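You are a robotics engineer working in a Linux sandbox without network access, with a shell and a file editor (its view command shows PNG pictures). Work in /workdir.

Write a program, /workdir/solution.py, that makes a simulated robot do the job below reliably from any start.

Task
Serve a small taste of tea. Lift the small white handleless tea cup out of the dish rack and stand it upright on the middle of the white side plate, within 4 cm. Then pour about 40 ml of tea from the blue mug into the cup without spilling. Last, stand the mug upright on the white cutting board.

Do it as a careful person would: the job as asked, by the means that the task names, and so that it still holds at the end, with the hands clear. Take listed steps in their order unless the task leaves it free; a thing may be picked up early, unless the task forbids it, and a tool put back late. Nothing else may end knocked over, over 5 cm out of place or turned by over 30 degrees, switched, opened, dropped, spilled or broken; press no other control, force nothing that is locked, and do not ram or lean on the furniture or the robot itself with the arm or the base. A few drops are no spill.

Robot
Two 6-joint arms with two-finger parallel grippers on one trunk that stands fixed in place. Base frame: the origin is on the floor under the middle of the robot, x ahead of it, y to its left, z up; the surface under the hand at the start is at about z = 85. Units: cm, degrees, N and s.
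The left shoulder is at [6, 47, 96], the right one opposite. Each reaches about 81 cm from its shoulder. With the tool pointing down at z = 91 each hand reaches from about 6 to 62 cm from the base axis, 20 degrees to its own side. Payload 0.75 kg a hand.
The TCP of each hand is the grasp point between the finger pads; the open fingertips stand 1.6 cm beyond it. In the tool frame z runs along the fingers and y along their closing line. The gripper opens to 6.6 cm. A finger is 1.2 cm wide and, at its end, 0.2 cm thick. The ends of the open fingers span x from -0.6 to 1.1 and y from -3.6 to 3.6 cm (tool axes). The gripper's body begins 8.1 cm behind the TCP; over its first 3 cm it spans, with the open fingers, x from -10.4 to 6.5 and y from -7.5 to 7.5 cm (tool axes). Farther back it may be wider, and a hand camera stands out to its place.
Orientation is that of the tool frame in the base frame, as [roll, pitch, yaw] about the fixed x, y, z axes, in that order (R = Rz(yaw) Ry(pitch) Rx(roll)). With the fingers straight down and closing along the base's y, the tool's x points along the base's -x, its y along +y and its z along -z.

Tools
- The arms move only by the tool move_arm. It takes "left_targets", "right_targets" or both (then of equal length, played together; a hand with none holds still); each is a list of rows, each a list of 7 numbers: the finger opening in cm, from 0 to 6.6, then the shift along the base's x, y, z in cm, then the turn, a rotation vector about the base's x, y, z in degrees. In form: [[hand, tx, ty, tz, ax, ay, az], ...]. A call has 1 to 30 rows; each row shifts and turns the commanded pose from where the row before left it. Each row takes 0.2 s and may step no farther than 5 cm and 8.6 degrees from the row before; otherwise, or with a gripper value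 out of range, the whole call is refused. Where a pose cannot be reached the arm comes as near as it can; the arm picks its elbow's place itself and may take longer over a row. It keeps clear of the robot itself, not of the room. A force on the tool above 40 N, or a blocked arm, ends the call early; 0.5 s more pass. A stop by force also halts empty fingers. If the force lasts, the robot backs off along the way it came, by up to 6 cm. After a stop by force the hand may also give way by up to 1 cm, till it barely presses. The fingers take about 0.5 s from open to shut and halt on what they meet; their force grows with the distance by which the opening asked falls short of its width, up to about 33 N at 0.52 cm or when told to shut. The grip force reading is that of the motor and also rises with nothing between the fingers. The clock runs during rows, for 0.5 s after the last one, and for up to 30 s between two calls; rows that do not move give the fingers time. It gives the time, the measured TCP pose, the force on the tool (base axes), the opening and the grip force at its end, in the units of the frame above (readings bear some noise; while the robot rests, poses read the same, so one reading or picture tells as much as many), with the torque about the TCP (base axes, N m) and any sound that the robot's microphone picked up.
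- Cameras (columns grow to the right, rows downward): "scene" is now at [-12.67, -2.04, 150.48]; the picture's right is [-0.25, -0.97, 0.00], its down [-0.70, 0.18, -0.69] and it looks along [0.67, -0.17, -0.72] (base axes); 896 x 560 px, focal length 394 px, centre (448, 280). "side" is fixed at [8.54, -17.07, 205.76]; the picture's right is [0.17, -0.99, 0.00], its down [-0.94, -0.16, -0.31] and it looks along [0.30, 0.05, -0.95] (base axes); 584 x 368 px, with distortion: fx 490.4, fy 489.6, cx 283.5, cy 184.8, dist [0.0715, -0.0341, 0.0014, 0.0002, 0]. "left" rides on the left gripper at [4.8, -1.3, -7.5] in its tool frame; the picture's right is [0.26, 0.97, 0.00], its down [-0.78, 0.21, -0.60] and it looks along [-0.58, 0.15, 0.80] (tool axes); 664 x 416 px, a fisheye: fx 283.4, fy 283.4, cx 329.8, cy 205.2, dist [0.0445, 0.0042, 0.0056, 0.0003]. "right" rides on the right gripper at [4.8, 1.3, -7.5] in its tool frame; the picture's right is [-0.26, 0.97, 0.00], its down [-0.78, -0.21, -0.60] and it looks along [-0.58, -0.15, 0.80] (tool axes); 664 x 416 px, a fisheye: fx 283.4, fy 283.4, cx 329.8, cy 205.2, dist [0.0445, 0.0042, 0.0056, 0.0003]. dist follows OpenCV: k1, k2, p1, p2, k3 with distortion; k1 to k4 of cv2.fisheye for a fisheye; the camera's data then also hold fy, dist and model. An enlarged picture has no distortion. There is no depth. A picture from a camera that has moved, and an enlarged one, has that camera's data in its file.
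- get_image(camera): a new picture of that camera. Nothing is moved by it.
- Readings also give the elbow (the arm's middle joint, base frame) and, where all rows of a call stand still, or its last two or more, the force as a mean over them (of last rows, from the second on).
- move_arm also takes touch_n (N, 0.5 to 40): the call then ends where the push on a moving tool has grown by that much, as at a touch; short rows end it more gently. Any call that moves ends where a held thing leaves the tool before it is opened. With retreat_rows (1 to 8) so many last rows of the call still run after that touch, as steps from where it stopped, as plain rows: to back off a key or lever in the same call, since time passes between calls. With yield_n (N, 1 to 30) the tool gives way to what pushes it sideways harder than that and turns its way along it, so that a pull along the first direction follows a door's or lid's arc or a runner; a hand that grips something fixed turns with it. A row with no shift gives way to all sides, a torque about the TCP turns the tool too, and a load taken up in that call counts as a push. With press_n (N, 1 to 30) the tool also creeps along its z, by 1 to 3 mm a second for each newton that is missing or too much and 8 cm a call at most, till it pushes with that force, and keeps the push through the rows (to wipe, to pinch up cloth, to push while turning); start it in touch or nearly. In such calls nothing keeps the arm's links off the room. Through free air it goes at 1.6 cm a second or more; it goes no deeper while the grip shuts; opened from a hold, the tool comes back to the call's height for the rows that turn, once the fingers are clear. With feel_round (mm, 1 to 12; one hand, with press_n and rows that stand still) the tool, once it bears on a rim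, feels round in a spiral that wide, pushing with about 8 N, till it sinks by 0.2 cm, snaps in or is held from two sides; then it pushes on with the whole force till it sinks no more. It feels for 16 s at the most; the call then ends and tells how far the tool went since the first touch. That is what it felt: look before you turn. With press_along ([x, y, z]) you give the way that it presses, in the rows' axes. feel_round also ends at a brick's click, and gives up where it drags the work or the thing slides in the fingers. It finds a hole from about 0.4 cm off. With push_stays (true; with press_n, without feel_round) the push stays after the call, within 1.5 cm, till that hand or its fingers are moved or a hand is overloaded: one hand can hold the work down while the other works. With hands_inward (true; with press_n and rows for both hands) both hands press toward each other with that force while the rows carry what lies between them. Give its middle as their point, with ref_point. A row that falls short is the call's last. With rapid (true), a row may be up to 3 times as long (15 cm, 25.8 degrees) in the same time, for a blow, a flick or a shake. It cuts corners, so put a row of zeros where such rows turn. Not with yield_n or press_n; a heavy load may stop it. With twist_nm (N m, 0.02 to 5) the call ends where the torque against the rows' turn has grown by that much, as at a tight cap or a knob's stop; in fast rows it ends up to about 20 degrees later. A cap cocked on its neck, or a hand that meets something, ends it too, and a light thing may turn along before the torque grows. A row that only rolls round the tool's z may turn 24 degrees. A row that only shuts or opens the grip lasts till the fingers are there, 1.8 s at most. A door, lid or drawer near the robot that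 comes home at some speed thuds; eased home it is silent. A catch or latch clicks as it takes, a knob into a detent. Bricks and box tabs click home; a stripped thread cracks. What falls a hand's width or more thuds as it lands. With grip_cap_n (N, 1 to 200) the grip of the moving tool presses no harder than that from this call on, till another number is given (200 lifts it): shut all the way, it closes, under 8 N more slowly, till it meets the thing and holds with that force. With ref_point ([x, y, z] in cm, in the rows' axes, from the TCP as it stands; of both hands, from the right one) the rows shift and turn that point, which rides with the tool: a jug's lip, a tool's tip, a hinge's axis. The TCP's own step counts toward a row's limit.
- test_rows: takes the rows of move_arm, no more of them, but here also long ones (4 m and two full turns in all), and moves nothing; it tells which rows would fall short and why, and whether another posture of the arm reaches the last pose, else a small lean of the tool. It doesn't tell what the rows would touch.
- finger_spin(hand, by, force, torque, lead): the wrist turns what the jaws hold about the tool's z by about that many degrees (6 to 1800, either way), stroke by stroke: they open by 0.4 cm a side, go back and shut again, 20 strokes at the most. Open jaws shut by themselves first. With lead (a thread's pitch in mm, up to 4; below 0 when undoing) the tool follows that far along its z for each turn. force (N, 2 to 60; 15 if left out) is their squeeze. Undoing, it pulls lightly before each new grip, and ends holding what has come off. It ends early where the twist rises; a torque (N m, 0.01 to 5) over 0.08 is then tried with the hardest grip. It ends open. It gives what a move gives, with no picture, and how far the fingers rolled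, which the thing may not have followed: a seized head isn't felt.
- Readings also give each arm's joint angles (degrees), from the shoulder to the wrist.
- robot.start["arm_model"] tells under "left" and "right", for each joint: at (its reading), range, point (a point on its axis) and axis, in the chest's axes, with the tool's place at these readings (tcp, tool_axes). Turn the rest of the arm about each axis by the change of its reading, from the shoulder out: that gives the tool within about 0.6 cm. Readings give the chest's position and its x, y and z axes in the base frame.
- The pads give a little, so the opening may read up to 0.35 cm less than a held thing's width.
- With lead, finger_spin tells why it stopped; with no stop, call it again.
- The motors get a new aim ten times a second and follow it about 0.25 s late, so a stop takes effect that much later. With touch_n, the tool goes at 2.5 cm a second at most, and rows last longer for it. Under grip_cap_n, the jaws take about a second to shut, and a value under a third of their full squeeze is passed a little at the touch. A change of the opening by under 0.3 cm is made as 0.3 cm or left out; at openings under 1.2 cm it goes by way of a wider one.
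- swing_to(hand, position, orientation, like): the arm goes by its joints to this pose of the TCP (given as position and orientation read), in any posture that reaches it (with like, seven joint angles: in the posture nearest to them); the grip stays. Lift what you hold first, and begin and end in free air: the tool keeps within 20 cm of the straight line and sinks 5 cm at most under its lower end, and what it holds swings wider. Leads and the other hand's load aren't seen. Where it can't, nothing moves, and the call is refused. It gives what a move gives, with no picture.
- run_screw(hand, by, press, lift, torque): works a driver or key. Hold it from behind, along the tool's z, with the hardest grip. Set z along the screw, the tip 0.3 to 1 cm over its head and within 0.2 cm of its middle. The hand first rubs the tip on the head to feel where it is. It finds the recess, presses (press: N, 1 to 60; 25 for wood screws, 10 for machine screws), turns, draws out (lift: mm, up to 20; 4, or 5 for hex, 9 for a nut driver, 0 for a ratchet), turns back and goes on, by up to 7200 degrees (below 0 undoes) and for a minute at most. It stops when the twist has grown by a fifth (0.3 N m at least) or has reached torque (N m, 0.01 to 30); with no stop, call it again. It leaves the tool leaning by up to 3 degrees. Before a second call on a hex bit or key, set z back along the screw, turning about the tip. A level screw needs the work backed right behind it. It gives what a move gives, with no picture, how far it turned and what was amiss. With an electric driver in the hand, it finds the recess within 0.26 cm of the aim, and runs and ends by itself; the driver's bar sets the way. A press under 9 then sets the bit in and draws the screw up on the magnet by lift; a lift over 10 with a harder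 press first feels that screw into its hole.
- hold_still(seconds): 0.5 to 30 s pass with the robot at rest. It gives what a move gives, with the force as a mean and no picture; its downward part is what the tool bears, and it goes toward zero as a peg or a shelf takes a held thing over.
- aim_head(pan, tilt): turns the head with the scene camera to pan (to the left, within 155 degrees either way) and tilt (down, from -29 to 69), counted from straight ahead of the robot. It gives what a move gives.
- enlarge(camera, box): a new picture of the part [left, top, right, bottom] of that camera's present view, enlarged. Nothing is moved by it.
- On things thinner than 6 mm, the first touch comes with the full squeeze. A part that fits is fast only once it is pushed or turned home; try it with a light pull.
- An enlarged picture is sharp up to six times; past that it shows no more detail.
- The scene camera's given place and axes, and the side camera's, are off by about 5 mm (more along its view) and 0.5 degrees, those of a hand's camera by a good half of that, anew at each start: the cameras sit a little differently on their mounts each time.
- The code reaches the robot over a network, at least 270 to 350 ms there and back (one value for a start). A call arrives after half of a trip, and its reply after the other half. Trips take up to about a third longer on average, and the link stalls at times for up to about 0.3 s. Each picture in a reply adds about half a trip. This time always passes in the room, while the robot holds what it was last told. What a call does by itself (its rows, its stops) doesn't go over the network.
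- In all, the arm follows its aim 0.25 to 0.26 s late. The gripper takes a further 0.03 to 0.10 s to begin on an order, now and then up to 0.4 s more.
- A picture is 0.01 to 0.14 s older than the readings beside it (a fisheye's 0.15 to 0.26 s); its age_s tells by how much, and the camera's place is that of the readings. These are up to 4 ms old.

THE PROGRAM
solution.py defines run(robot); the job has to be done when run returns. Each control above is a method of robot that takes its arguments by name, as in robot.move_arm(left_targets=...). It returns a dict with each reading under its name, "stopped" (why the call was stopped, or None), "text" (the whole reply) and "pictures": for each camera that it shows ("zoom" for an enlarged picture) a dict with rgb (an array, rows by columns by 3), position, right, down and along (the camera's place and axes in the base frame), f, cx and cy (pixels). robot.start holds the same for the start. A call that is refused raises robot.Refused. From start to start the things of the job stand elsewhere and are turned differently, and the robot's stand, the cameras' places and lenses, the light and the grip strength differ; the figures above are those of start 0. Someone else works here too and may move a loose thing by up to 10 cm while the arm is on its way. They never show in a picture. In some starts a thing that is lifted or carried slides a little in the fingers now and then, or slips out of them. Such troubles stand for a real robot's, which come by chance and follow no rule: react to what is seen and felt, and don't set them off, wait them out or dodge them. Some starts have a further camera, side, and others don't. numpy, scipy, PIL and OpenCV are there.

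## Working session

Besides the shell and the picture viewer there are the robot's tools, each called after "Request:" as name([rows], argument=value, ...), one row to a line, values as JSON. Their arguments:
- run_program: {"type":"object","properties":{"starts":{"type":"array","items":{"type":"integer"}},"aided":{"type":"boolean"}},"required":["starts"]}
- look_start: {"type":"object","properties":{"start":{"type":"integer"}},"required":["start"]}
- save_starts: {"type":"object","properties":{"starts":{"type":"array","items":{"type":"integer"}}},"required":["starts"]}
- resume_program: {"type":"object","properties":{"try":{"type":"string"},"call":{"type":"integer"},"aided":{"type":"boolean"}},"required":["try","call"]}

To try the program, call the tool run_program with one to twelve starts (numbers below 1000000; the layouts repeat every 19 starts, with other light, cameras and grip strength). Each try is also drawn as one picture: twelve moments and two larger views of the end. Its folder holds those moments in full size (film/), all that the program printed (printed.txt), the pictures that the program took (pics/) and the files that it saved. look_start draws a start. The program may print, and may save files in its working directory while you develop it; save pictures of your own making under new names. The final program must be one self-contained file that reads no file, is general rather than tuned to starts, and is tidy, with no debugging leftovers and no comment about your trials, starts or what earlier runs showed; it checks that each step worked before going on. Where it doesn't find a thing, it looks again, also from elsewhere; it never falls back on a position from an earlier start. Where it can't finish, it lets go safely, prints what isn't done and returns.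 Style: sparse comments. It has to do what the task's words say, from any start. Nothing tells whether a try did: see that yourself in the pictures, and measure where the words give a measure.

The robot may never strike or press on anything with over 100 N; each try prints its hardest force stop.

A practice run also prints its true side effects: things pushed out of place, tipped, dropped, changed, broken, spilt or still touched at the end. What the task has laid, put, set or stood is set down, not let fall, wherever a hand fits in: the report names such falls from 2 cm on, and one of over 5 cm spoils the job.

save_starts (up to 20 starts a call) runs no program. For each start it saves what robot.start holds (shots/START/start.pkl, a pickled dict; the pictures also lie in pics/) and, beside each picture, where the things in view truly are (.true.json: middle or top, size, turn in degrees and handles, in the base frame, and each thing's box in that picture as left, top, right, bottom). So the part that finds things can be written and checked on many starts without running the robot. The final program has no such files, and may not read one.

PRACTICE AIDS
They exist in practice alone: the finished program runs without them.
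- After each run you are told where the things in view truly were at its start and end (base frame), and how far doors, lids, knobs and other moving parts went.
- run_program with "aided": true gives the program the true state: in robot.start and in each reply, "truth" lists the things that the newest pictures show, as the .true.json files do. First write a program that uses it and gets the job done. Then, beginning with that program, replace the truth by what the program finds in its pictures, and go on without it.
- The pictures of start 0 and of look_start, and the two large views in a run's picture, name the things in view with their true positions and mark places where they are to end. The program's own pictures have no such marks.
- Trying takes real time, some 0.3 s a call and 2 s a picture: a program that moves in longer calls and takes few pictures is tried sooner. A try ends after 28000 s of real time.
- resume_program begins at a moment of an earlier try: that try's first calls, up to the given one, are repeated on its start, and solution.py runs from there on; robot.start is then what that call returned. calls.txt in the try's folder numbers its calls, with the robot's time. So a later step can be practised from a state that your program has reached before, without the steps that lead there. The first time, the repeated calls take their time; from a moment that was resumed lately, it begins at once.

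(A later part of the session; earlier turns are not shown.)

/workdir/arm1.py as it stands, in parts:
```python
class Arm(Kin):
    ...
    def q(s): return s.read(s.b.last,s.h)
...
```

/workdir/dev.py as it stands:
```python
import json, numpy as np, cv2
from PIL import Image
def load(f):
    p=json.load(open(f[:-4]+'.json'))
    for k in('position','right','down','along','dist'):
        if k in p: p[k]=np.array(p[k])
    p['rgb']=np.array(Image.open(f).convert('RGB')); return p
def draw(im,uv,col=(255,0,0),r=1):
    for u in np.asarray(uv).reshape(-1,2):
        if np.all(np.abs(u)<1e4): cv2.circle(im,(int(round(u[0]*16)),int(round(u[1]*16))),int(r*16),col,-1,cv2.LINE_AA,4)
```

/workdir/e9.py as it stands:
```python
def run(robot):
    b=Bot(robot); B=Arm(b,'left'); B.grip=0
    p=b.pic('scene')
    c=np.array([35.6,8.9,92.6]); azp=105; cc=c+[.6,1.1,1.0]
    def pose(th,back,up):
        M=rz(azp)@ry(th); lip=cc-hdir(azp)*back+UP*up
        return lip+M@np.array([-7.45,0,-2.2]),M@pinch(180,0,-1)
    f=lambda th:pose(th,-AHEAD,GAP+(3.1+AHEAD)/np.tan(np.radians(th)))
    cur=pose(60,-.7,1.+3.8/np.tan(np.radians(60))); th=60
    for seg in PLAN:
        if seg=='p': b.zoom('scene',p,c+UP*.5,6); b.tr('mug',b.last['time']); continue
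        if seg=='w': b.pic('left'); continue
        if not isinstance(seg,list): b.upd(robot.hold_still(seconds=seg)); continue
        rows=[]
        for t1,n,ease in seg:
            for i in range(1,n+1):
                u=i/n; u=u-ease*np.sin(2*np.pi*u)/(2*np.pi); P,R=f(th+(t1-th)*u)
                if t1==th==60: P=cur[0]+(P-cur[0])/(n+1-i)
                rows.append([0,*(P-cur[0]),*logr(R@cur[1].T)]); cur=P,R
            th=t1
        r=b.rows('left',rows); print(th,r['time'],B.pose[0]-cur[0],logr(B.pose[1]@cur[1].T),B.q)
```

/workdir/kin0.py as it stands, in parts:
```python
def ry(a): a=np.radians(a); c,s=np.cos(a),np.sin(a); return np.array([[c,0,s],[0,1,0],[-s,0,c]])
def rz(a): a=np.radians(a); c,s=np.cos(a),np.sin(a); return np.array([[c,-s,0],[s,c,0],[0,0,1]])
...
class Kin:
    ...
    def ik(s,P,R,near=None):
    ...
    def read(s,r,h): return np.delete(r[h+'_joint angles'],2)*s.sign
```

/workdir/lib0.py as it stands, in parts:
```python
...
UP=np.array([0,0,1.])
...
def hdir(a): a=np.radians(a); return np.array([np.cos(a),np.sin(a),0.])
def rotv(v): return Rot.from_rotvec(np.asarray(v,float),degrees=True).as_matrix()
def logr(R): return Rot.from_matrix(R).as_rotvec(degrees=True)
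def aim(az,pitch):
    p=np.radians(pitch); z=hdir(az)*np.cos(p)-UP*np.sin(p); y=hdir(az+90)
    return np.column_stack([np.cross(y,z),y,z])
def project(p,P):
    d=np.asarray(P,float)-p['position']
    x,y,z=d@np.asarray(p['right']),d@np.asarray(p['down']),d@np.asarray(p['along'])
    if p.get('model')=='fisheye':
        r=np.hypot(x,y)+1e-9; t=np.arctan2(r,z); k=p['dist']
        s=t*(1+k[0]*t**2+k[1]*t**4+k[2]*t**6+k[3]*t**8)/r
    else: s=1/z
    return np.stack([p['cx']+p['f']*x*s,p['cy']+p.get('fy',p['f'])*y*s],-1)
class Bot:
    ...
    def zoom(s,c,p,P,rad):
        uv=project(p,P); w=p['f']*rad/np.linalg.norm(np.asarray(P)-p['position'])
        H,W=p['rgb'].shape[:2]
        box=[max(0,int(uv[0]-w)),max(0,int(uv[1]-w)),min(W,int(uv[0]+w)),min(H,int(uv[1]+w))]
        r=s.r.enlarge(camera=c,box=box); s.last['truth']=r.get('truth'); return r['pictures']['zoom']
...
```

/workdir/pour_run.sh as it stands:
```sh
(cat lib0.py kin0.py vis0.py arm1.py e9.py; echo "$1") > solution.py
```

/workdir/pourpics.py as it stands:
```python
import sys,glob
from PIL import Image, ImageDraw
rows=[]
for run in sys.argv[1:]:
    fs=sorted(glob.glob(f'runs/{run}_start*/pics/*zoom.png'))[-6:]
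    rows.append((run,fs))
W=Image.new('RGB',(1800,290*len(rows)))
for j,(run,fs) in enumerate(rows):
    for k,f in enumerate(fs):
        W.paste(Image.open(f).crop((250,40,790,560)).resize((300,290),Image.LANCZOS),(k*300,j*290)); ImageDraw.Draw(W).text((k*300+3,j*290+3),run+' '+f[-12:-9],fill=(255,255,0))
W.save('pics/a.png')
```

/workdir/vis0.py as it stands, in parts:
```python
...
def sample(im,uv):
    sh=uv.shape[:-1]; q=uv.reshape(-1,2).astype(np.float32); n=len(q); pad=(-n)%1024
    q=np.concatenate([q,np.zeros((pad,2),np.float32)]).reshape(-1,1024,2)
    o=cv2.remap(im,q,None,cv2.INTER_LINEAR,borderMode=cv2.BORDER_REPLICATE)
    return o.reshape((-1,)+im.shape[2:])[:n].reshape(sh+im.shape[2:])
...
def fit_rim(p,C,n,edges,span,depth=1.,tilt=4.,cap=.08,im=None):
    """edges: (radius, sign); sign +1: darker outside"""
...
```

Request:
resume_program(try="011_start0", call=83, aided=true)

```text
start 0: the program ran to its end; ended at 173 s after 13 calls; force stops 0; side effects: tea mug tipped; tea mug is still touched; picture: runs/017_start0/film.png
truly, at the start (base frame, cm): small tea cup middle [58.0, -7.8, 93.2], turned -90.0 degrees; side plate top [35.0, 9.1, 85.6], turned 176.0 degrees; mug middle [32.2, -12.5, 89.7], turned 132.0 degrees; board top [38.1, -39.7, 86.1], turned -94.0 degrees; beaded rice bowl middle [62.1, -16.3, 123.6], turned -60.0 degrees; plastic board middle [38.1, -39.7, 85.5], turned -94.0 degrees; dish rack middle [63.0, -4.3, 106.0], turned -90.0 degrees; beaded rice bowl middle [60.3, -17.8, 92.8], turned -90.0 degrees
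truly, at the end (base frame, cm): small tea cup middle [35.6, 8.9, 89.1], turned -65.0 degrees; side plate top [35.0, 9.1, 85.6], turned 176.0 degrees; mug middle [39.3, 4.1, 97.4], turned 18.0 degrees; board top [38.1, -39.7, 86.1], turned -94.0 degrees; side plate middle [35.0, 9.1, 86.0], turned 176.0 degrees; cream soup bowl middle [60.0, 1.4, 97.8], turned -90.0 degrees; cream soup bowl middle [60.0, 1.3, 96.4], turned -90.0 degrees; cream soup bowl middle [60.0, 1.4, 95.1], turned -90.0 degrees; cream soup bowl middle [60.1, 1.4, 93.7], turned -90.0 degrees; cream soup bowl middle [60.0, 1.4, 92.4], turned -90.0 degrees; dish rack middle [62.8, -4.4, 106.0], turned -90.0 degrees; plastic board middle [38.1, -39.7, 85.5], turned -94.0 degrees; beaded rice bowl middle [60.2, -17.9, 92.8], turned -90.0 degrees; patterned side plate middle [68.9, -7.1, 94.5], turned -99.0 degrees; beaded rice bowl middle [62.0, -16.4, 123.6], turned -60.0 degrees
64 144.5 [0.18 0.1  0.64] [-0.47 -0.54  0.3 ] [-42.4   7.6 110.  -86.9  28.8  12.1]
   TRUE 149.4 mug ([39.4, 4.0, 97.2], 18.0, 65, [91.4, 103.1])
60 154.2 [-0.01  0.43  0.72] [-0.94 -0.36  0.4 ] [-43.    7.4 107.9 -75.3  28.3   0.2]
   TRUE 157.1 mug ([39.3, 4.1, 97.3], 18.0, 61, [91.4, 103.3])
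70 161.4 [0.3  0.09 0.62] [-0.55 -0.26  0.7 ] [ -41.1    7.4  114.3 -104.3   32.2   29.1]
   TRUE 165.3 mug ([39.2, 4.0, 97.4], 18.0, 70, [91.8, 103.0])
60 169.8 [-0.07  0.4   0.83] [-1.16 -0.32  0.5 ] [-43.1   7.3 108.  -75.6  28.1   0.2]
   TRUE 172.7 mug ([39.3, 4.1, 97.4], 18.0, 61, [91.5, 103.3])
```

```bash
cd /workdir; python3 pourpics.py 015 016 017; cat > t.py <<'EOF'
exec(open('lib0.py').read()+open('kin0.py').read()+open('vis0.py').read()+open('dev.py').read())
import glob
def unroll(p,C,r,ds,az):
    v=C-p['position']; az=az+np.arctan2(v[1],v[0])
    X=C+r*np.stack([np.cos(az),np.sin(az),0*az],-1)[None]-ds[:,None,None]*UP
    return sample(p['rgb'],project(p,X))
fs=[sorted(glob.glob(f'runs/{r}_start0/pics/*zoom.png'))[i] for r,i in(('013',0),('013',-1),('014',-1),('015',-1),('016',-1),('017',1),('017',-1))]
rows=[]
for f in fs:
    p=load(f); C,n,q=fit_rim(p,[36.4,8.5,91.9],UP,[(2.8,-1)],1,2,.01); print(f,C,q)
    u=unroll(p,C,2.8,np.arange(3.5,7,.0125),np.radians(np.arange(40,-40,-.32))); u=np.clip(u*2.,0,255).astype(np.uint8); u[::40,:8]=(255,0,0); rows.append(u)
a=Image.open('pics/a.png').crop((0,0,1200,870)); W=Image.new('RGB',(1750,870+280)); W.paste(a,(0,0)); W.paste(Image.fromarray(np.hstack(rows)),(0,870)); W.save('pics/a.png')
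EOF
python3 t.py
```

```text
runs/013_start0/pics/114_zoom.png [36.45  8.54 91.92] 0.65
runs/013_start0/pics/124_zoom.png [36.49  8.55 91.87] 0.6333333333333333
runs/014_start0/pics/122_zoom.png [36.5   8.55 91.87] 0.6833333333333333
runs/015_start0/pics/121_zoom.png [36.46  8.54 91.91] 0.675
runs/016_start0/pics/121_zoom.png [36.53  8.55 91.83] 0.6833333333333333
runs/017_start0/pics/118_zoom.png [36.48  8.54 91.88] 0.6666666666666666
runs/017_start0/pics/126_zoom.png [36.5   8.55 91.86] 0.6666666666666666
```

View /workdir/pics/a.png

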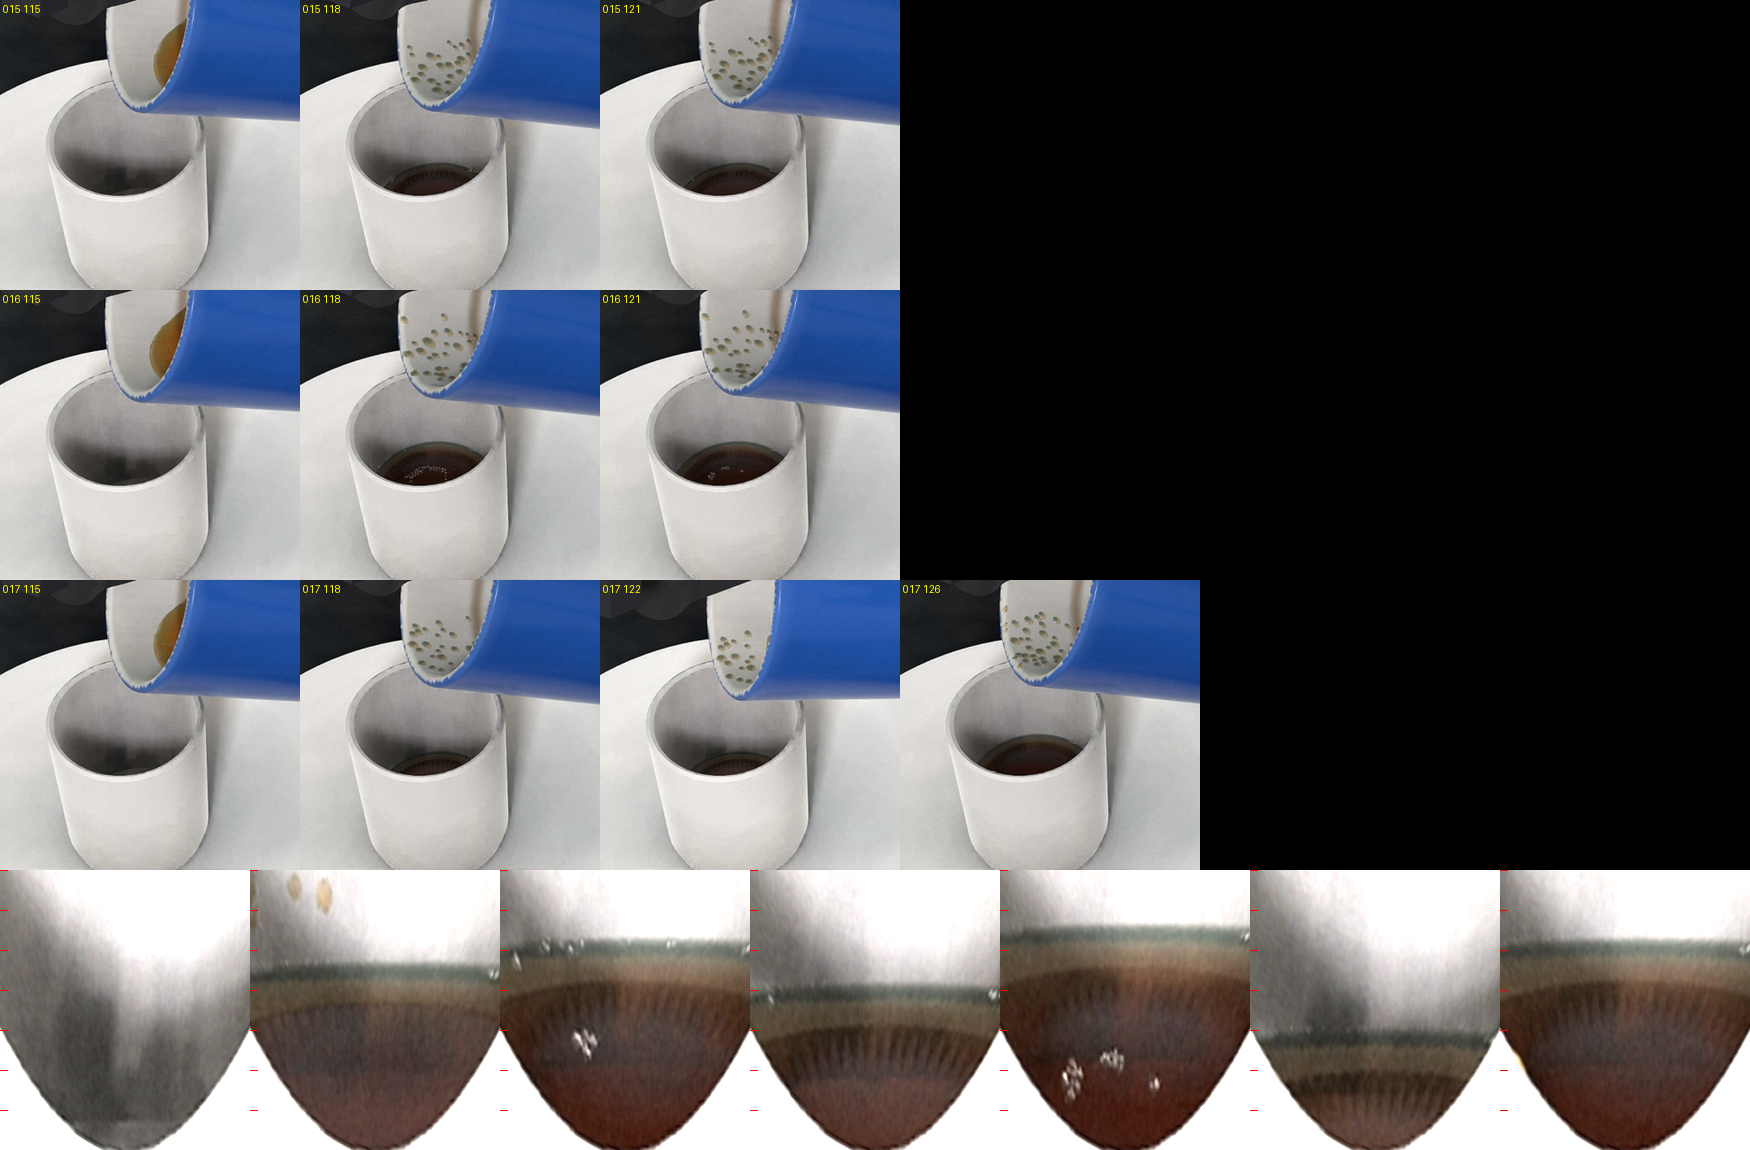

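```bash
cd /workdir; sh pour_run.sh "AHEAD=0;GAP=1;PLAN=[[(60,8,1),(64,6,1),(60,6,1)],3]+sum([[[(t,7,1),(t,h,1),(60,7,1)],2.5,'p'] for t,h in((77,2),(78,2),(79,2),(80.5,2),(82,2),(84,2))],[])"
```

```text
(no output)
```

Request:
resume_program(try="011_start0", call=83, aided=true)

```text
start 0: the program ran to its end; ended at 196 s after 21 calls; force stops 0; side effects: tea mug tipped; tea mug is still touched; picture: runs/018_start0/film.png
truly, at the start (base frame, cm): small tea cup middle [58.0, -7.8, 93.2], turned -90.0 degrees; side plate top [35.0, 9.1, 85.6], turned 176.0 degrees; mug middle [32.2, -12.5, 89.7], turned 132.0 degrees; board top [38.1, -39.7, 86.1], turned -94.0 degrees; beaded rice bowl middle [62.1, -16.3, 123.6], turned -60.0 degrees; plastic board middle [38.1, -39.7, 85.5], turned -94.0 degrees; dish rack middle [63.0, -4.3, 106.0], turned -90.0 degrees; beaded rice bowl middle [60.3, -17.8, 92.8], turned -90.0 degrees
truly, at the end (base frame, cm): small tea cup middle [35.6, 8.9, 89.1], turned -65.0 degrees; side plate top [35.0, 9.1, 85.6], turned 176.0 degrees; mug middle [39.4, 4.0, 97.3], turned 14.0 degrees; board top [38.1, -39.7, 86.1], turned -94.0 degrees; side plate middle [35.0, 9.1, 86.0], turned 176.0 degrees; cream soup bowl middle [60.0, 1.4, 97.8], turned -90.0 degrees; cream soup bowl middle [60.0, 1.3, 96.4], turned -90.0 degrees; cream soup bowl middle [60.0, 1.4, 95.1], turned -90.0 degrees; cream soup bowl middle [60.1, 1.4, 93.7], turned -90.0 degrees; cream soup bowl middle [60.0, 1.4, 92.4], turned -90.0 degrees; dish rack middle [62.8, -4.4, 106.0], turned -90.0 degrees; plastic board middle [38.1, -39.7, 85.5], turned -94.0 degrees; beaded rice bowl middle [60.2, -17.9, 92.8], turned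 -90.0 degrees; patterned side plate middle [68.9, -7.1, 94.5], turned -99.0 degrees; beaded rice bowl middle [62.0, -16.4, 123.6], turned -60.0 degrees
60 144.5 [0.06 0.44 0.6 ] [-0.68 -0.18  0.5 ] [-43.    7.6 107.8 -74.9  28.2  -0.3]
60 152.4 [-0.06  0.39  0.62] [-0.89 -0.55  0.4 ] [-43.1   7.5 108.  -75.7  28.1   0.8]
   TRUE 155.8 mug ([39.3, 4.1, 97.2], 18.0, 61, [91.3, 103.1])
60 160.3 [-0.01  0.49  0.66] [-1.09 -0.19  0.4 ] [-42.9   7.5 108.1 -75.9  28.4   0.7]
   TRUE 163.7 mug ([39.4, 4.2, 97.3], 17.0, 61, [91.4, 103.1])
60 168.3 [-0.09  0.43  0.72] [-0.89 -0.14  0.2 ] [-43.    7.4 107.8 -75.   28.5  -0.3]
   TRUE 171.7 mug ([39.3, 4.1, 97.3], 17.0, 61, [91.5, 103.2])
60 176.2 [0.01 0.45 0.8 ] [-0.77 -0.21  0.5 ] [-43.    7.4 107.7 -74.6  28.3  -0.7]
   TRUE 179.6 mug ([39.4, 4.1, 97.4], 16.0, 61, [91.7, 103.2])
60 184.2 [-0.06  0.44  0.79] [-0.89 -0.14  0.4 ] [-43.    7.3 107.9 -75.   28.4  -0.4]
   TRUE 187.5 mug ([39.3, 4.0, 97.5], 16.0, 61, [91.7, 103.2])
60 192.2 [-0.04  0.44  0.54] [-0.97 -0.26  0.2 ] [-42.9   7.6 108.1 -76.   28.4   1. ]
   TRUE 195.6 mug ([39.4, 4.0, 97.3], 14.0, 61, [91.4, 103.1])
```

```bash
cd /workdir; python3 pourpics.py 018; cat > lev.py <<'EOF'
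def wall_strip(p,C,r,ds,half):
    v=C-p['position']; az=np.arctan2(v[1],v[0])+np.radians(np.linspace(-half,half,81))
    X=C+r*np.stack([np.cos(az),np.sin(az),0*az],-1)[None]-ds[:,None,None]*UP
    t=(C[2]-p['position'][2])/(X[...,2]-p['position'][2]); H=p['position']+(X-p['position'])*t[...,None]
    seen=np.hypot(H[...,0]-C[0],H[...,1]-C[1])<r-.12
    return sample(p['rgb'].astype(np.float32),project(p,X)),seen
EOF
cat > t.py <<'EOF'
exec(open('lib0.py').read()+open('kin0.py').read()+open('vis0.py').read()+open('dev.py').read()+open('lev.py').read())
import glob, matplotlib; matplotlib.use('Agg'); import matplotlib.pyplot as plt
fs=[sorted(glob.glob(f'runs/{r}_start0/pics/*zoom.png'))[i] for r,i in(('013',0),('015',-1),('016',-1))]+sorted(glob.glob('runs/018_start0/pics/*zoom.png'))
fig,ax=plt.subplots(1,2,figsize=(18,5))
ds=np.arange(3,7,.02)
for f in fs:
    p=load(f); C,n,q=fit_rim(p,[36.4,8.5,91.9],UP,[(2.8,-1)],1,2,.01)
    s,seen=wall_strip(p,C,2.8,ds,30); s[~seen]=np.nan
    m=np.nanmedian(s,1); ax[0].plot(ds,np.log(m.mean(1)+5)); ax[1].plot(ds,np.log((m[:,0]+5)/(m[:,2]+5)),label=f[5:8]+f[-13:-9])
ax[1].legend(); ax[0].grid(); ax[1].grid(); plt.tight_layout(); plt.savefig('pics/b.png',dpi=100)
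a=Image.open('pics/a.png'); b=Image.open('pics/b.png'); W=Image.new('RGB',(1800,790)); W.paste(a,(0,0)); W.paste(b,(0,290)); W.save('pics/a.png')
EOF
python3 t.py 2>&1 | grep -v -i warn | tail -3
```

```text
    import glob, matplotlib; matplotlib.use('Agg'); import matplotlib.pyplot as plt
    ^^^^^^^^^^^^^^^^^^^^^^^
ModuleNotFoundError: No module named 'matplotlib'
```

View /workdir/pics/a.png

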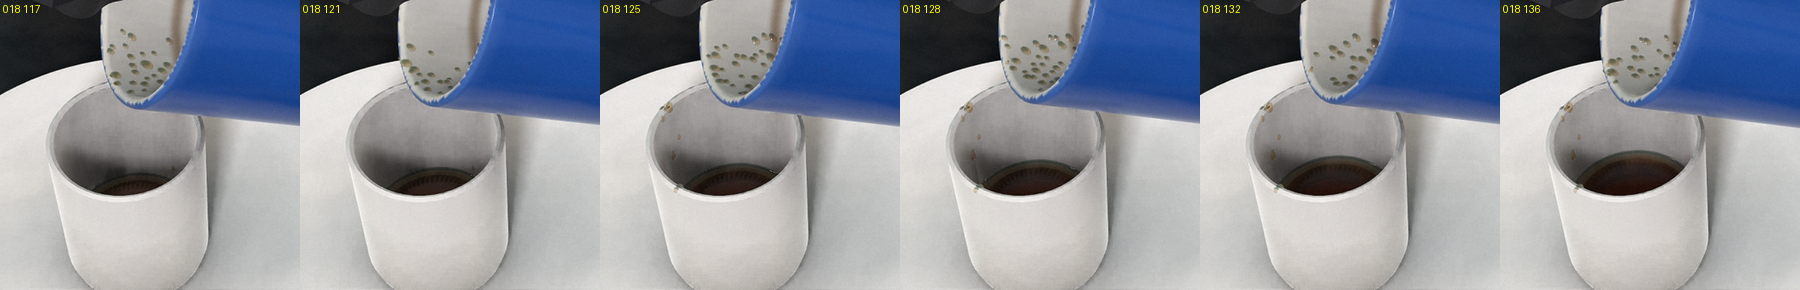

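```bash
cd /workdir; cat >> dev.py <<'EOF'
def plot(curves,xr,yr,size=(880,420),xs=.5):
    im=np.full((size[1],size[0],3),255,np.uint8)
    X=lambda x:((np.asarray(x)-xr[0])/(xr[1]-xr[0])*size[0]); Y=lambda y:((yr[1]-np.asarray(y))/(yr[1]-yr[0])*size[1])
    for x in np.arange(np.ceil(xr[0]/xs)*xs,xr[1],xs): cv2.line(im,(int(X(x)),0),(int(X(x)),size[1]),(220,220,220)); cv2.putText(im,f'{x:g}',(int(X(x))+2,size[1]-4),0,.4,(0,0,0))
    for y in np.linspace(*yr,5)[1:-1]: cv2.line(im,(0,int(Y(y))),(size[0],int(Y(y))),(220,220,220)); cv2.putText(im,f'{y:.2g}',(2,int(Y(y))-2),0,.4,(0,0,0))
    cols=[(0,0,0),(255,0,0),(0,160,0),(0,0,255),(255,140,0),(160,0,160),(0,170,170),(130,130,0),(130,130,130),(255,100,200)]
    for k,(x,y) in enumerate(curves):
        ok=np.isfinite(y); cv2.polylines(im,[np.c_[X(x)[ok],Y(y)[ok]].astype(np.int32)],False,cols[k%10],1,cv2.LINE_AA)
    return im
EOF
cat > t.py <<'EOF'
exec(open('lib0.py').read()+open('kin0.py').read()+open('vis0.py').read()+open('dev.py').read()+open('lev.py').read())
import glob,warnings; warnings.simplefilter('ignore')
fs=[sorted(glob.glob(f'runs/{r}_start0/pics/*zoom.png'))[i] for r,i in(('013',0),('015',-1),('016',-1))]+sorted(glob.glob('runs/018_start0/pics/*zoom.png'))
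ds=np.arange(3,7,.02); A=[];B=[]
for f in fs:
    p=load(f); C,n,q=fit_rim(p,[36.4,8.5,91.9],UP,[(2.8,-1)],1,2,.01)
    s,seen=wall_strip(p,C,2.8,ds,30); s[~seen]=np.nan
    m=np.nanmedian(s,1); A.append((ds,np.log(m.mean(1)+5))); B.append((ds,np.log((m[:,0]+5)/(m[:,2]+5))))
Image.fromarray(np.hstack([plot(A,(3.5,7),(3,5.2)),plot(B,(3.5,7),(-.2,.6))])).save('pics/a.png')
EOF
python3 t.py
```

```text
(no output)
```

View /workdir/pics/a.png

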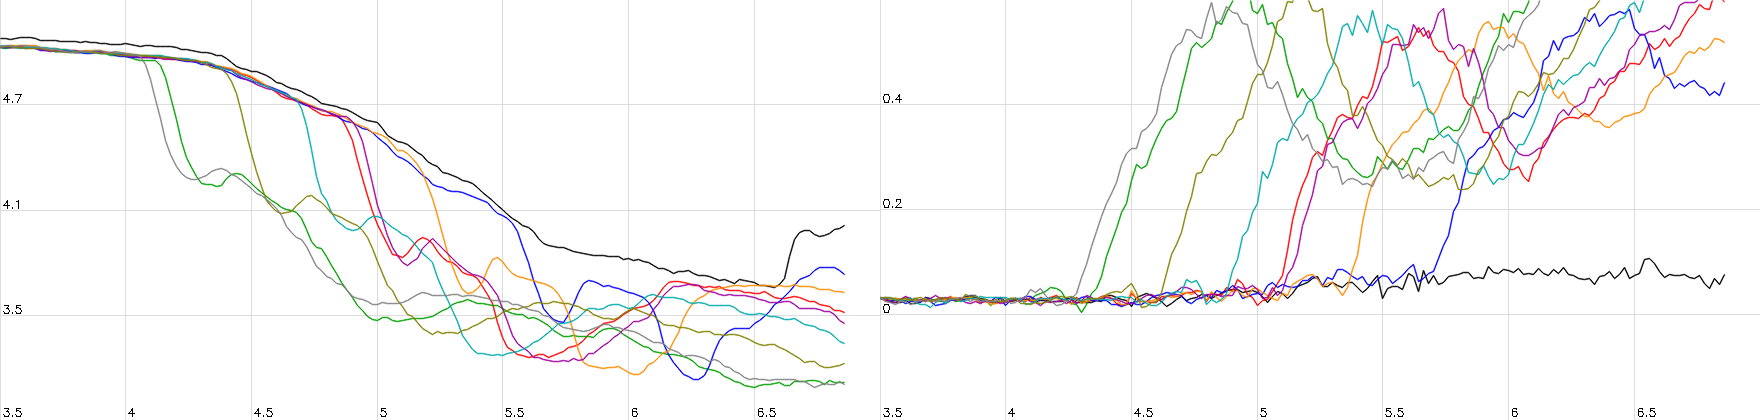

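```bash
cd /workdir; cat > t.py <<'EOF'
import numpy as np
from scipy.optimize import least_squares
r=3.5; H=9.1
u=(np.arange(140)+.5)*2*r/140; chord=2*np.sqrt(u*(2*r-u))*2*r/140
hs=np.linspace(-.2,3,65)
def held(th,h): t=np.radians(th); return (chord*np.clip(H-(u*np.sin(t)-np.asarray(h)[...,None])/np.cos(t),0,H)).sum(-1)
def prof(t0,segs):
    out=[];th=t0
    for t1,n in segs:
        x=np.arange(1,4*n+1)/(4*n); out+=list(th+(t1-th)*(x-np.sin(2*np.pi*x)/(2*np.pi))); th=t1
    return out
def sim(V,ths,d,k,p,h0):
    for th in ths:
        h=np.interp(V,held(min(th+d,89.5),hs),hs)-h0
        if h>0: V-=k*h**p*.05
    return V
runs=[([(67,[(74,20),(74,6),(79,15),(79,13),(60,10)])],[45.3]),
([(67,[(82,8),(82,7),(60,7)])],[52.7]),
([(64,[(80,7),(80,3),(60,7)])],[38.2]),([(64,[(84,8),(84,3),(60,7)])],[56.6]),
([(64,[(77,7),(77,3),(60,7)]),(70,[(83,6),(83,2),(60,7)])],[24.6,52.2]),
([(60,[(t,7),(t,2),(60,7)]) for t in(77,78,79,80.5,82,84)],[22.7,31,37.4,43.6,50,58.1])]
def res(x):
    e=[]
    for ds,vs in runs:
        V=x[0]
        for (t0,sg),v in zip(ds,vs): V=sim(V,prof(t0,sg),x[1],x[2],x[3],0); e.append(x[0]-V-v)
    return np.array(e)
print([ (t,round(float(held(t,0)),1)) for t in(66,68,70,72,75,78,81,84)])
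for V0 in(66,71,76):
  for p in(1.5,2.):
    s=least_squares(lambda y:res([V0,*y,p]),[1,60],diff_step=1e-3); print(V0,p,s.x.round(2),s.fun.round(1))
EOF
python3 t.py
```

```text
[(66, 90.5), (68, 79.5), (70, 69.0), (72, 59.0), (75, 45.1), (78, 32.4), (81, 21.2), (84, 11.7)]
66 1.5 [ 1.96 66.86] [-2.3 -2.6  0.3 -4.1  2.9 -2.7  2.9  3.1  1.9  1.1 -0.1 -2.4]
66 2.0 [ 2.83 72.33] [-1.8 -2.7  0.5 -3.8  2.8 -2.9  2.9  2.9  1.8  0.9 -0.3 -2.6]
71 1.5 [ 0.56 71.15] [-2.4 -2.2  0.3 -3.3  2.4 -2.3  2.4  2.6  1.6  1.1  0.2 -1.6]
71 2.0 [ 1.45 75.99] [-1.8 -2.2  0.4 -3.1  2.3 -2.5  2.3  2.4  1.5  1.   0.1 -1.7]
76 1.5 [-0.77 75.23] [-2.6 -1.8  0.3 -2.6  1.9 -1.9  1.9  2.2  1.3  1.   0.5 -0.9]
76 2.0 [4.000e-02 8.353e+01] [-2.1 -1.8  0.4 -2.3  1.8 -2.   1.9  2.   1.2  0.9  0.3 -1.1]
```

```bash
cd /workdir; cat > e10.py <<'EOF'
def run(robot):
    b=Bot(robot); rng=np.random.default_rng(int(abs(robot.start['right_position'][1]*100))); log={}
    for h,sg in(('right',-1),('left',1)):
        K=Kin(robot.start,h); L=log[h]=[]; L.append((list(b.cmd[h]),K.read(b.last,h),b.last[h+'_wrist_force']))
        def to(P,R):
            P0,R0=b.cmd[h]; a=logr(R@R0.T); n=int(max(np.linalg.norm(P-P0)/3,np.linalg.norm(a)/7))+1
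            b.rows(h,[[6.6,*((P-P0)/n),*(a/n)]]*n+[[6.6,0,0,0,0,0,0]]); L.append((list(b.cmd[h]),K.read(b.last,h),b.last[h+'_wrist_force']))
        k=0
        while k<9:
            P=np.array([rng.uniform(24,38),sg*rng.uniform(-12,40),rng.uniform(104,112)]); az=np.degrees(np.arctan2(*(P-K.S)[1::-1]))
            R=aim(az+rng.uniform(-30,30),rng.choice([90,90,50]))
            if not(40<np.linalg.norm(P-K.L[2]*R[:,2]-K.S)<58.5) and k%3: continue
            if np.linalg.norm(P-K.L[2]*R[:,2]-K.S)>58.5: continue
            k+=1; to(P,R)
            to(P-UP*4,R); to(P-UP*4-hdir(az)*3+hdir(az+90)*2,R); to(P+UP*1-hdir(az)*3,R@ry(4)@rz(4))
        to(np.array([26,sg*48,114.]),aim(0,90))
    pickle.dump((log,{k:robot.start[k] for k in('arm_model','chest position')}),open('log.pkl','wb'))
EOF
cat lib0.py kin0.py e10.py > solution.py
```

```text
(no output)
```

Request:
run_program(starts=[0,1,14,18], aided=true)

```text
start 0: the program ran to its end; ended at 137 s after 74 calls; force stops 0; side effects: none; picture: runs/019_start0/film.png
truly, at the start (base frame, cm): small tea cup middle [58.0, -7.8, 93.2], turned -90.0 degrees; side plate top [35.0, 9.1, 85.6], turned 176.0 degrees; mug middle [32.2, -12.5, 89.7], turned 132.0 degrees; board top [38.1, -39.7, 86.1], turned -94.0 degrees; beaded rice bowl middle [62.1, -16.3, 123.6], turned -60.0 degrees; plastic board middle [38.1, -39.7, 85.5], turned -94.0 degrees; dish rack middle [63.0, -4.3, 106.0], turned -90.0 degrees; beaded rice bowl middle [60.3, -17.8, 92.8], turned -90.0 degrees
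truly, at the end (base frame, cm): small tea cup middle [58.0, -7.8, 93.2], turned -90.0 degrees; side plate top [35.0, 9.1, 85.6], turned 176.0 degrees; mug middle [32.2, -12.5, 89.7], turned 132.0 degrees; board top [38.1, -39.7, 86.1], turned -94.0 degrees; plastic board middle [38.1, -39.7, 85.5], turned -94.0 degrees

start 1: the program ran to its end; ended at 136 s after 74 calls; force stops 0; side effects: none; picture: runs/019_start1/film.png
truly, at the start (base frame, cm): small tea cup middle [58.0, -2.8, 93.2], turned -90.0 degrees; side plate top [37.9, 15.4, 85.6], turned 179.0 degrees; mug middle [38.6, -3.5, 89.7], turned 166.0 degrees; board top [37.0, -31.0, 86.1], turned -90.0 degrees; beaded rice bowl middle [62.1, -11.3, 123.6], turned -60.0 degrees; plastic board middle [37.0, -31.0, 85.5], turned -90.0 degrees; beaded rice bowl middle [60.3, -12.8, 92.8], turned -90.0 degrees; dish rack middle [63.0, 0.7, 106.0], turned -90.0 degrees
truly, at the end (base frame, cm): small tea cup middle [58.0, -2.8, 93.2], turned -90.0 degrees; side plate top [37.9, 15.4, 85.6], turned 179.0 degrees; mug middle [38.6, -3.5, 89.7], turned 166.0 degrees; board top [37.0, -31.0, 86.1], turned -90.0 degrees; plastic board middle [37.0, -31.0, 85.5], turned -90.0 degrees; side plate middle [37.9, 15.4, 86.0], turned 179.0 degrees
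truly, parts that move: rice cooker heat dial turns from 210 (shut) to 0 (open) degrees: 210 at the start, 210 to 210 on the way, 210 at the end

start 14: the program ran to its end; ended at 129 s after 74 calls; force stops 0; side effects: none; picture: runs/019_start14/film.png
truly, at the start (base frame, cm): small tea cup middle [58.0, -7.8, 93.2], turned -90.0 degrees; side plate top [37.2, 18.1, 85.6], turned -109.0 degrees; mug middle [31.5, -18.2, 89.7], turned 151.0 degrees; board top [40.7, -46.9, 86.1], turned -40.0 degrees; beaded rice bowl middle [62.1, -16.3, 123.6], turned -60.0 degrees; dish rack middle [63.0, -4.2, 106.0], turned -90.0 degrees; side plate middle [37.2, 18.1, 86.0], turned -109.0 degrees; beaded rice bowl middle [60.3, -17.8, 92.8], turned -90.0 degrees; plastic board middle [40.7, -46.9, 85.5], turned -40.0 degrees
truly, at the end (base frame, cm): small tea cup middle [58.0, -7.8, 93.2], turned -90.0 degrees; side plate top [37.2, 18.1, 85.6], turned -109.0 degrees; mug middle [31.5, -18.2, 89.7], turned 151.0 degrees; board top [40.7, -46.9, 86.1], turned -40.0 degrees; plastic board middle [40.7, -46.9, 85.5], turned -40.0 degrees; side plate middle [37.2, 18.1, 86.0], turned -109.0 degrees
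truly, parts that move: rice cooker heat dial turns from 210 (shut) to 0 (open) degrees: 210 at the start, 210 to 210 on the way, 210 at the end

start 18: the program ran to its end; ended at 132 s after 74 calls; force stops 0; side effects: none; picture: runs/019_start18/film.png
truly, at the start (base frame, cm): small tea cup middle [58.0, -2.8, 93.2], turned -90.0 degrees; side plate top [38.0, 14.0, 85.6], turned -168.0 degrees; mug middle [41.7, -6.7, 89.7], turned 56.0 degrees; board top [43.5, -39.4, 86.1], turned 76.0 degrees; beaded rice bowl middle [62.1, -11.3, 123.6], turned -60.0 degrees; dish rack middle [63.0, 0.7, 106.0], turned -90.0 degrees; beaded rice bowl middle [60.3, -12.8, 92.8], turned -90.0 degrees; side plate middle [38.0, 14.0, 86.0], turned -168.0 degrees; cream soup bowl middle [60.2, 6.5, 97.8], turned -90.0 degrees
truly, at the end (base frame, cm): small tea cup middle [58.0, -2.8, 93.2], turned -90.0 degrees; side plate top [38.0, 14.0, 85.6], turned -168.0 degrees; mug middle [41.7, -6.7, 89.7], turned 56.0 degrees; board top [43.5, -39.4, 86.1], turned 76.0 degrees; plastic board middle [43.5, -39.4, 85.5], turned 76.0 degrees
truly, parts that move: rice cooker heat dial turns from 210 (shut) to 0 (open) degrees: 210 at the start, 210 to 210 on the way, 210 at the end
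```

```bash
cd /workdir; cat > t.py <<'EOF'
exec(open('lib0.py').read()+open('kin0.py').read())
from scipy.optimize import least_squares
def feats(K,q):
    A=ry(q[1]+K.bend)[0,2]; F=ry(q[1]+q[2]); T=(F@rz(q[3])@ry(q[4]))[0,2]
    return A,F[0,2],T
for s in(0,1,14,18):
    log,st=pickle.load(open(f'runs/019_start{s}/log.pkl','rb'))
    for h in('right','left'):
        K=Kin(st,h); L=log[h]; Q=np.array([l[1] for l in L]); D=np.diff(Q,axis=0); Fe=np.array([feats(K,q) for q in Q[1:]])
        def lag(x): return np.array([K.ik(l[0][0]+x[:3],rotv(x[3:6])@l[0][1],l[1])-l[1] for l in L[1:]])
        def res(x,show=False):
            G=lag(x); e=[]
            for j in range(6):
                ok=np.abs(D[:,j])>.5; d=np.sign(D[:,j]); A,F,T=Fe.T
                tau={1:.45*A+.42*F+.13*T,2:.75*F+.25*T}.get(j)
                X=np.c_[d,d*tau,tau] if tau is not None else (np.c_[d,T] if j==4 else d[:,None])
                c=np.linalg.lstsq(X[ok],G[ok,j],rcond=None)[0]; r=(G[:,j]-X@c)[ok]; e.append(r)
                if show: print(f' q{j+1}',c,f'sd {r.std():.2f}',end=';')
            return np.concatenate(e+[x[[0,1,3,5]]*.3])
        x=least_squares(res,np.zeros(6),diff_step=None,x_scale=1,method='lm').x
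        print(s,h,'start',L[0][0][0],'off',x); res(x,True); print()
EOF
python3 t.py
```

```text
0 right start [ 27.79 -21.99 117.54] off [ 0.03  0.05  0.45  0.86 -0.01  0.45]
 q1 [0.17] sd 0.20; q2 [-0.35  2.03 -1.1 ] sd 0.30; q3 [ 0.13  0.52 -1.17] sd 0.40; q4 [0.14] sd 0.18; q5 [0.34 0.05] sd 0.25; q6 [0.12] sd 0.30;
0 left start [ 30.04  46.98 117.27] off [-0.24  0.22 -0.15  0.08  0.22 -0.21]
 q1 [0.18] sd 0.25; q2 [ 0.17  1.19 -1.39] sd 0.46; q3 [0.4  0.03 0.31] sd 0.26; q4 [0.31] sd 0.26; q5 [ 0.2  -0.12] sd 0.15; q6 [0.4] sd 0.38;
1 right start [ 29.5  -19.66 117.52] off [-0.17 -0.19  0.01  0.37  0.4   0.37]
 q1 [0.21] sd 0.16; q2 [ 0.09  1.35 -1.25] sd 0.41; q3 [0.   0.66 0.2 ] sd 0.24; q4 [0.18] sd 0.20; q5 [ 0.38 -1.04] sd 0.23; q6 [0.17] sd 0.28;
1 left start [ 30.08  46.95 117.18] off [-0.02 -0.15  0.15 -0.57 -0.42  0.19]
 q1 [0.26] sd 0.24; q2 [ 0.17  1.19 -1.39] sd 0.24; q3 [ 0.1   0.44 -0.57] sd 0.21; q4 [0.2] sd 0.35; q5 [ 0.23 -0.7 ] sd 0.19; q6 [0.19] sd 0.27;
14 right start [ 27.34 -22.51 120.26] off [-0.25 -0.14  0.18  0.6   0.16  0.5 ]
 q1 [0.07] sd 0.19; q2 [-0.43  2.34 -1.65] sd 0.37; q3 [-0.    0.57 -0.41] sd 0.35; q4 [0.16] sd 0.28; q5 [ 0.33 -0.23] sd 0.32; q6 [0.12] sd 0.25;
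14 left start [ 30.05  46.98 115.83] off [-0.08 -0.21  0.14 -0.35 -0.18 -0.08]
 q1 [0.21] sd 0.18; q2 [-0.32  2.35 -1.22] sd 0.28; q3 [ 0.35  0.03 -0.6 ] sd 0.33; q4 [0.04] sd 0.23; q5 [ 0.25 -0.44] sd 0.25; q6 [0.15] sd 0.24;
18 right start [ 25.5  -13.77 117.44] off [-0.17 -0.27  0.2   0.3   0.58  0.28]
 q1 [0.16] sd 0.33; q2 [-0.22  1.78 -0.63] sd 0.38; q3 [ 1.4  -1.35 -0.06] sd 0.43; q4 [0.12] sd 0.23; q5 [0.22 0.6 ] sd 0.35; q6 [0.17] sd 0.35;
18 left start [ 30.03  47.   116.83] off [-0.13  0.17 -0.01 -0.09 -0.02 -0.02]
 q1 [0.15] sd 0.26; q2 [ 0.28  1.03 -1.81] sd 0.42; q3 [-0.75  1.38  0.04] sd 0.41; q4 [0.09] sd 0.27; q5 [0.29 0.21] sd 0.26; q6 [0.16] sd 0.28;
```

```bash
cd /workdir; cat > t.py <<'EOF'
exec(open('lib0.py').read()+open('kin0.py').read())
log,st=pickle.load(open(f'runs/019_start1/log.pkl','rb'))
h='right'; K=Kin(st,h); L=log[h]
for a,l in zip(L[:-1],L[1:]):
    G=K.ik(l[0][0],l[0][1],l[1])-l[1]
    print(l[1][1:3].round(),'dq',(l[1]-a[1]).round(1),'lag',G.round(2))
EOF
python3 t.py | head -26
```

```text
[-13. 107.] dq [-26.  -18.5  46.5   0.5 -27.7 -41.7] lag [ 0.47 -0.59  0.32 -0.4  -0.53  0.52]
[-13. 114.] dq [ 0.  -0.1  6.9  0.  -7.6 -0.1] lag [ 0.47  0.51  0.17 -0.4  -0.68  0.62]
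[-18. 119.] dq [ 4.1 -4.7  4.9  0.2  0.2  4. ] lag [ 0.82 -0.36  0.42 -0.6  -0.46  1.07]
[-18. 109.] dq [-4.4  0.  -9.9  0.4 13.2 -0.3] lag [ 0.36  1.07 -0.48 -0.47 -0.33  0.51]
[24. 56.] dq [ 33.8  41.4 -52.5  -0.4   7.3   1.1] lag [ 0.42  0.73 -1.21 -0.6   0.59 -0.04]
[24. 65.] dq [ 0.   0.1  8.5  0.  -7.8 -0.1] lag [ 0.42 -0.47 -0.28 -0.6   0.05  0.06]
[18. 75.] dq [ 2.5 -5.8 10.2  0.  -3.5  2.1] lag [ 0.51 -1.18 -0.54 -0.6   0.11  0.55]
[20. 61.] dq [ -2.5   1.7 -14.1   0.7  14.7   1.4] lag [ 0.05  0.98 -1.76 -0.46  0.79  0.37]
[-13.  99.] dq [-19.1 -32.9  37.8  -0.9  -8.1   3.6] lag [ 0.14 -0.59  0.37 -0.4  -0.47  0.22]
[-14. 106.] dq [-0.1 -0.2  7.7  0.  -7.4 -0.1] lag [ 0.24 -0.51  0.43 -0.4  -0.71  0.32]
[-19. 111.] dq [ 4.1 -5.5  4.9  0.   0.   4.1] lag [ 0.63 -0.54  0.51 -0.4  -0.17  0.71]
[-18. 101.] dq [ -5.    1.  -10.5   1.2  12.4  -0.8] lag [ 0.15  1.15 -0.82 -0.31  0.36  0.23]
[-17. 111.] dq [ -7.2   0.7  10.1  23.5 -46.9 -62.6] lag [ 0.64  0.38  0.52 -1.05 -1.36  1.  ]
[-16. 118.] dq [ 0.   0.9  6.9  3.  -7.  -4.6] lag [ 0.64  0.62  0.31 -1.04 -1.44  1.09]
[-21. 123.] dq [ 3.2 -4.7  5.2 -2.5 -0.7  4.4] lag [ 1.02 -1.    0.55 -1.4  -1.46  1.73]
[-21. 112.] dq [ -3.2   0.  -10.9  -4.1  13.7   7.3] lag [ 0.76  0.2  -0.81 -1.53 -0.43  1.57]
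[ 1. 92.] dq [ 14.   22.1 -20.    0.6  -6.   -1.6] lag [ 0.62  0.14 -0.59 -1.08 -1.11  0.83]
[ 2. 98.] dq [ 0.   0.8  5.7  2.6 -6.7 -4. ] lag [ 0.62  0.19  0.36 -1.18 -1.35  1.05]
[ -2. 105.] dq [ 2.5 -4.   6.9 -1.2 -2.1  2.3] lag [ 0.93 -1.65  0.39 -1.64 -1.32  1.8 ]
[-2. 94.] dq [ -2.1   0.  -10.9  -4.3  13.5   7.9] lag [ 0.44 -0.53 -1.26 -1.59  0.17  1.52]
[-11.  96.] dq [-26.9  -8.5   1.9 -18.8  36.8  54.6] lag [ 0.28  0.7  -0.4  -0.4  -0.2   0.89]
[-11. 103.] dq [ 0.   0.   6.9  0.  -7.1  0.1] lag [ 0.28  0.6   0.45 -0.4  -0.75  0.79]
[-15. 108.] dq [ 3.8 -4.2  5.2 -0.1 -0.1  4.1] lag [ 0.63 -0.7   0.59 -0.3  -0.49  0.84]
[-14.  97.] dq [ -5.2   1.  -10.9   1.7  12.2  -0.7] lag [ 0.42  0.79 -0.33 -0.24  0.24  0.39]
[-5. 92.] dq [ 22.6   9.3  -5.2  -1.1  -6.6 -30. ] lag [ 0.86  0.71 -0.68 -0.9  -0.43  0.31]
[-5. 98.] dq [ 0.   0.   6.7  0.  -7.6 -0.3] lag [ 0.86  0.85  0.11 -0.9  -0.46  0.61]
```

```bash
cd /workdir; cat > t.py <<'EOF'
exec(open('lib0.py').read()+open('kin0.py').read()+open('vis0.py').read()+open('dev.py').read())
import glob
out=[]
p=load(sorted(glob.glob('runs/012_start0/pics/*zoom.png'))[2]); print(p['f'])
q=load('runs/012_start0/pics/003_scene.png')
# front view of the plane x=52.1, relative to the rack
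ys=np.arange(26,-26,-.06); zs=np.arange(130,83,-.06)
X=np.stack(np.broadcast_arrays(52.1,ys[None]-4.3-.3,zs[:,None]),-1)
im=sample(q['rgb'],project(q,X)).copy()
for z in range(85,130,5): i=int((130-z)/.06); im[i,:12]=(255,0,0); cv2.putText(im,str(z),(14,i+4),0,.4,(255,0,0))
for y in range(-25,26,5): j=int((26-y)/.06); im[-12:,j]=(255,0,0); cv2.putText(im,str(y),(j-6,im.shape[0]-16),0,.4,(255,0,0))
W=Image.new('RGB',(896+im.shape[1],im.shape[0])); W.paste(Image.fromarray(p['rgb']),(0,0)); W.paste(Image.fromarray(im),(896,0)); W.save('pics/a.png')
EOF
python3 t.py
```

```text
890.6
```

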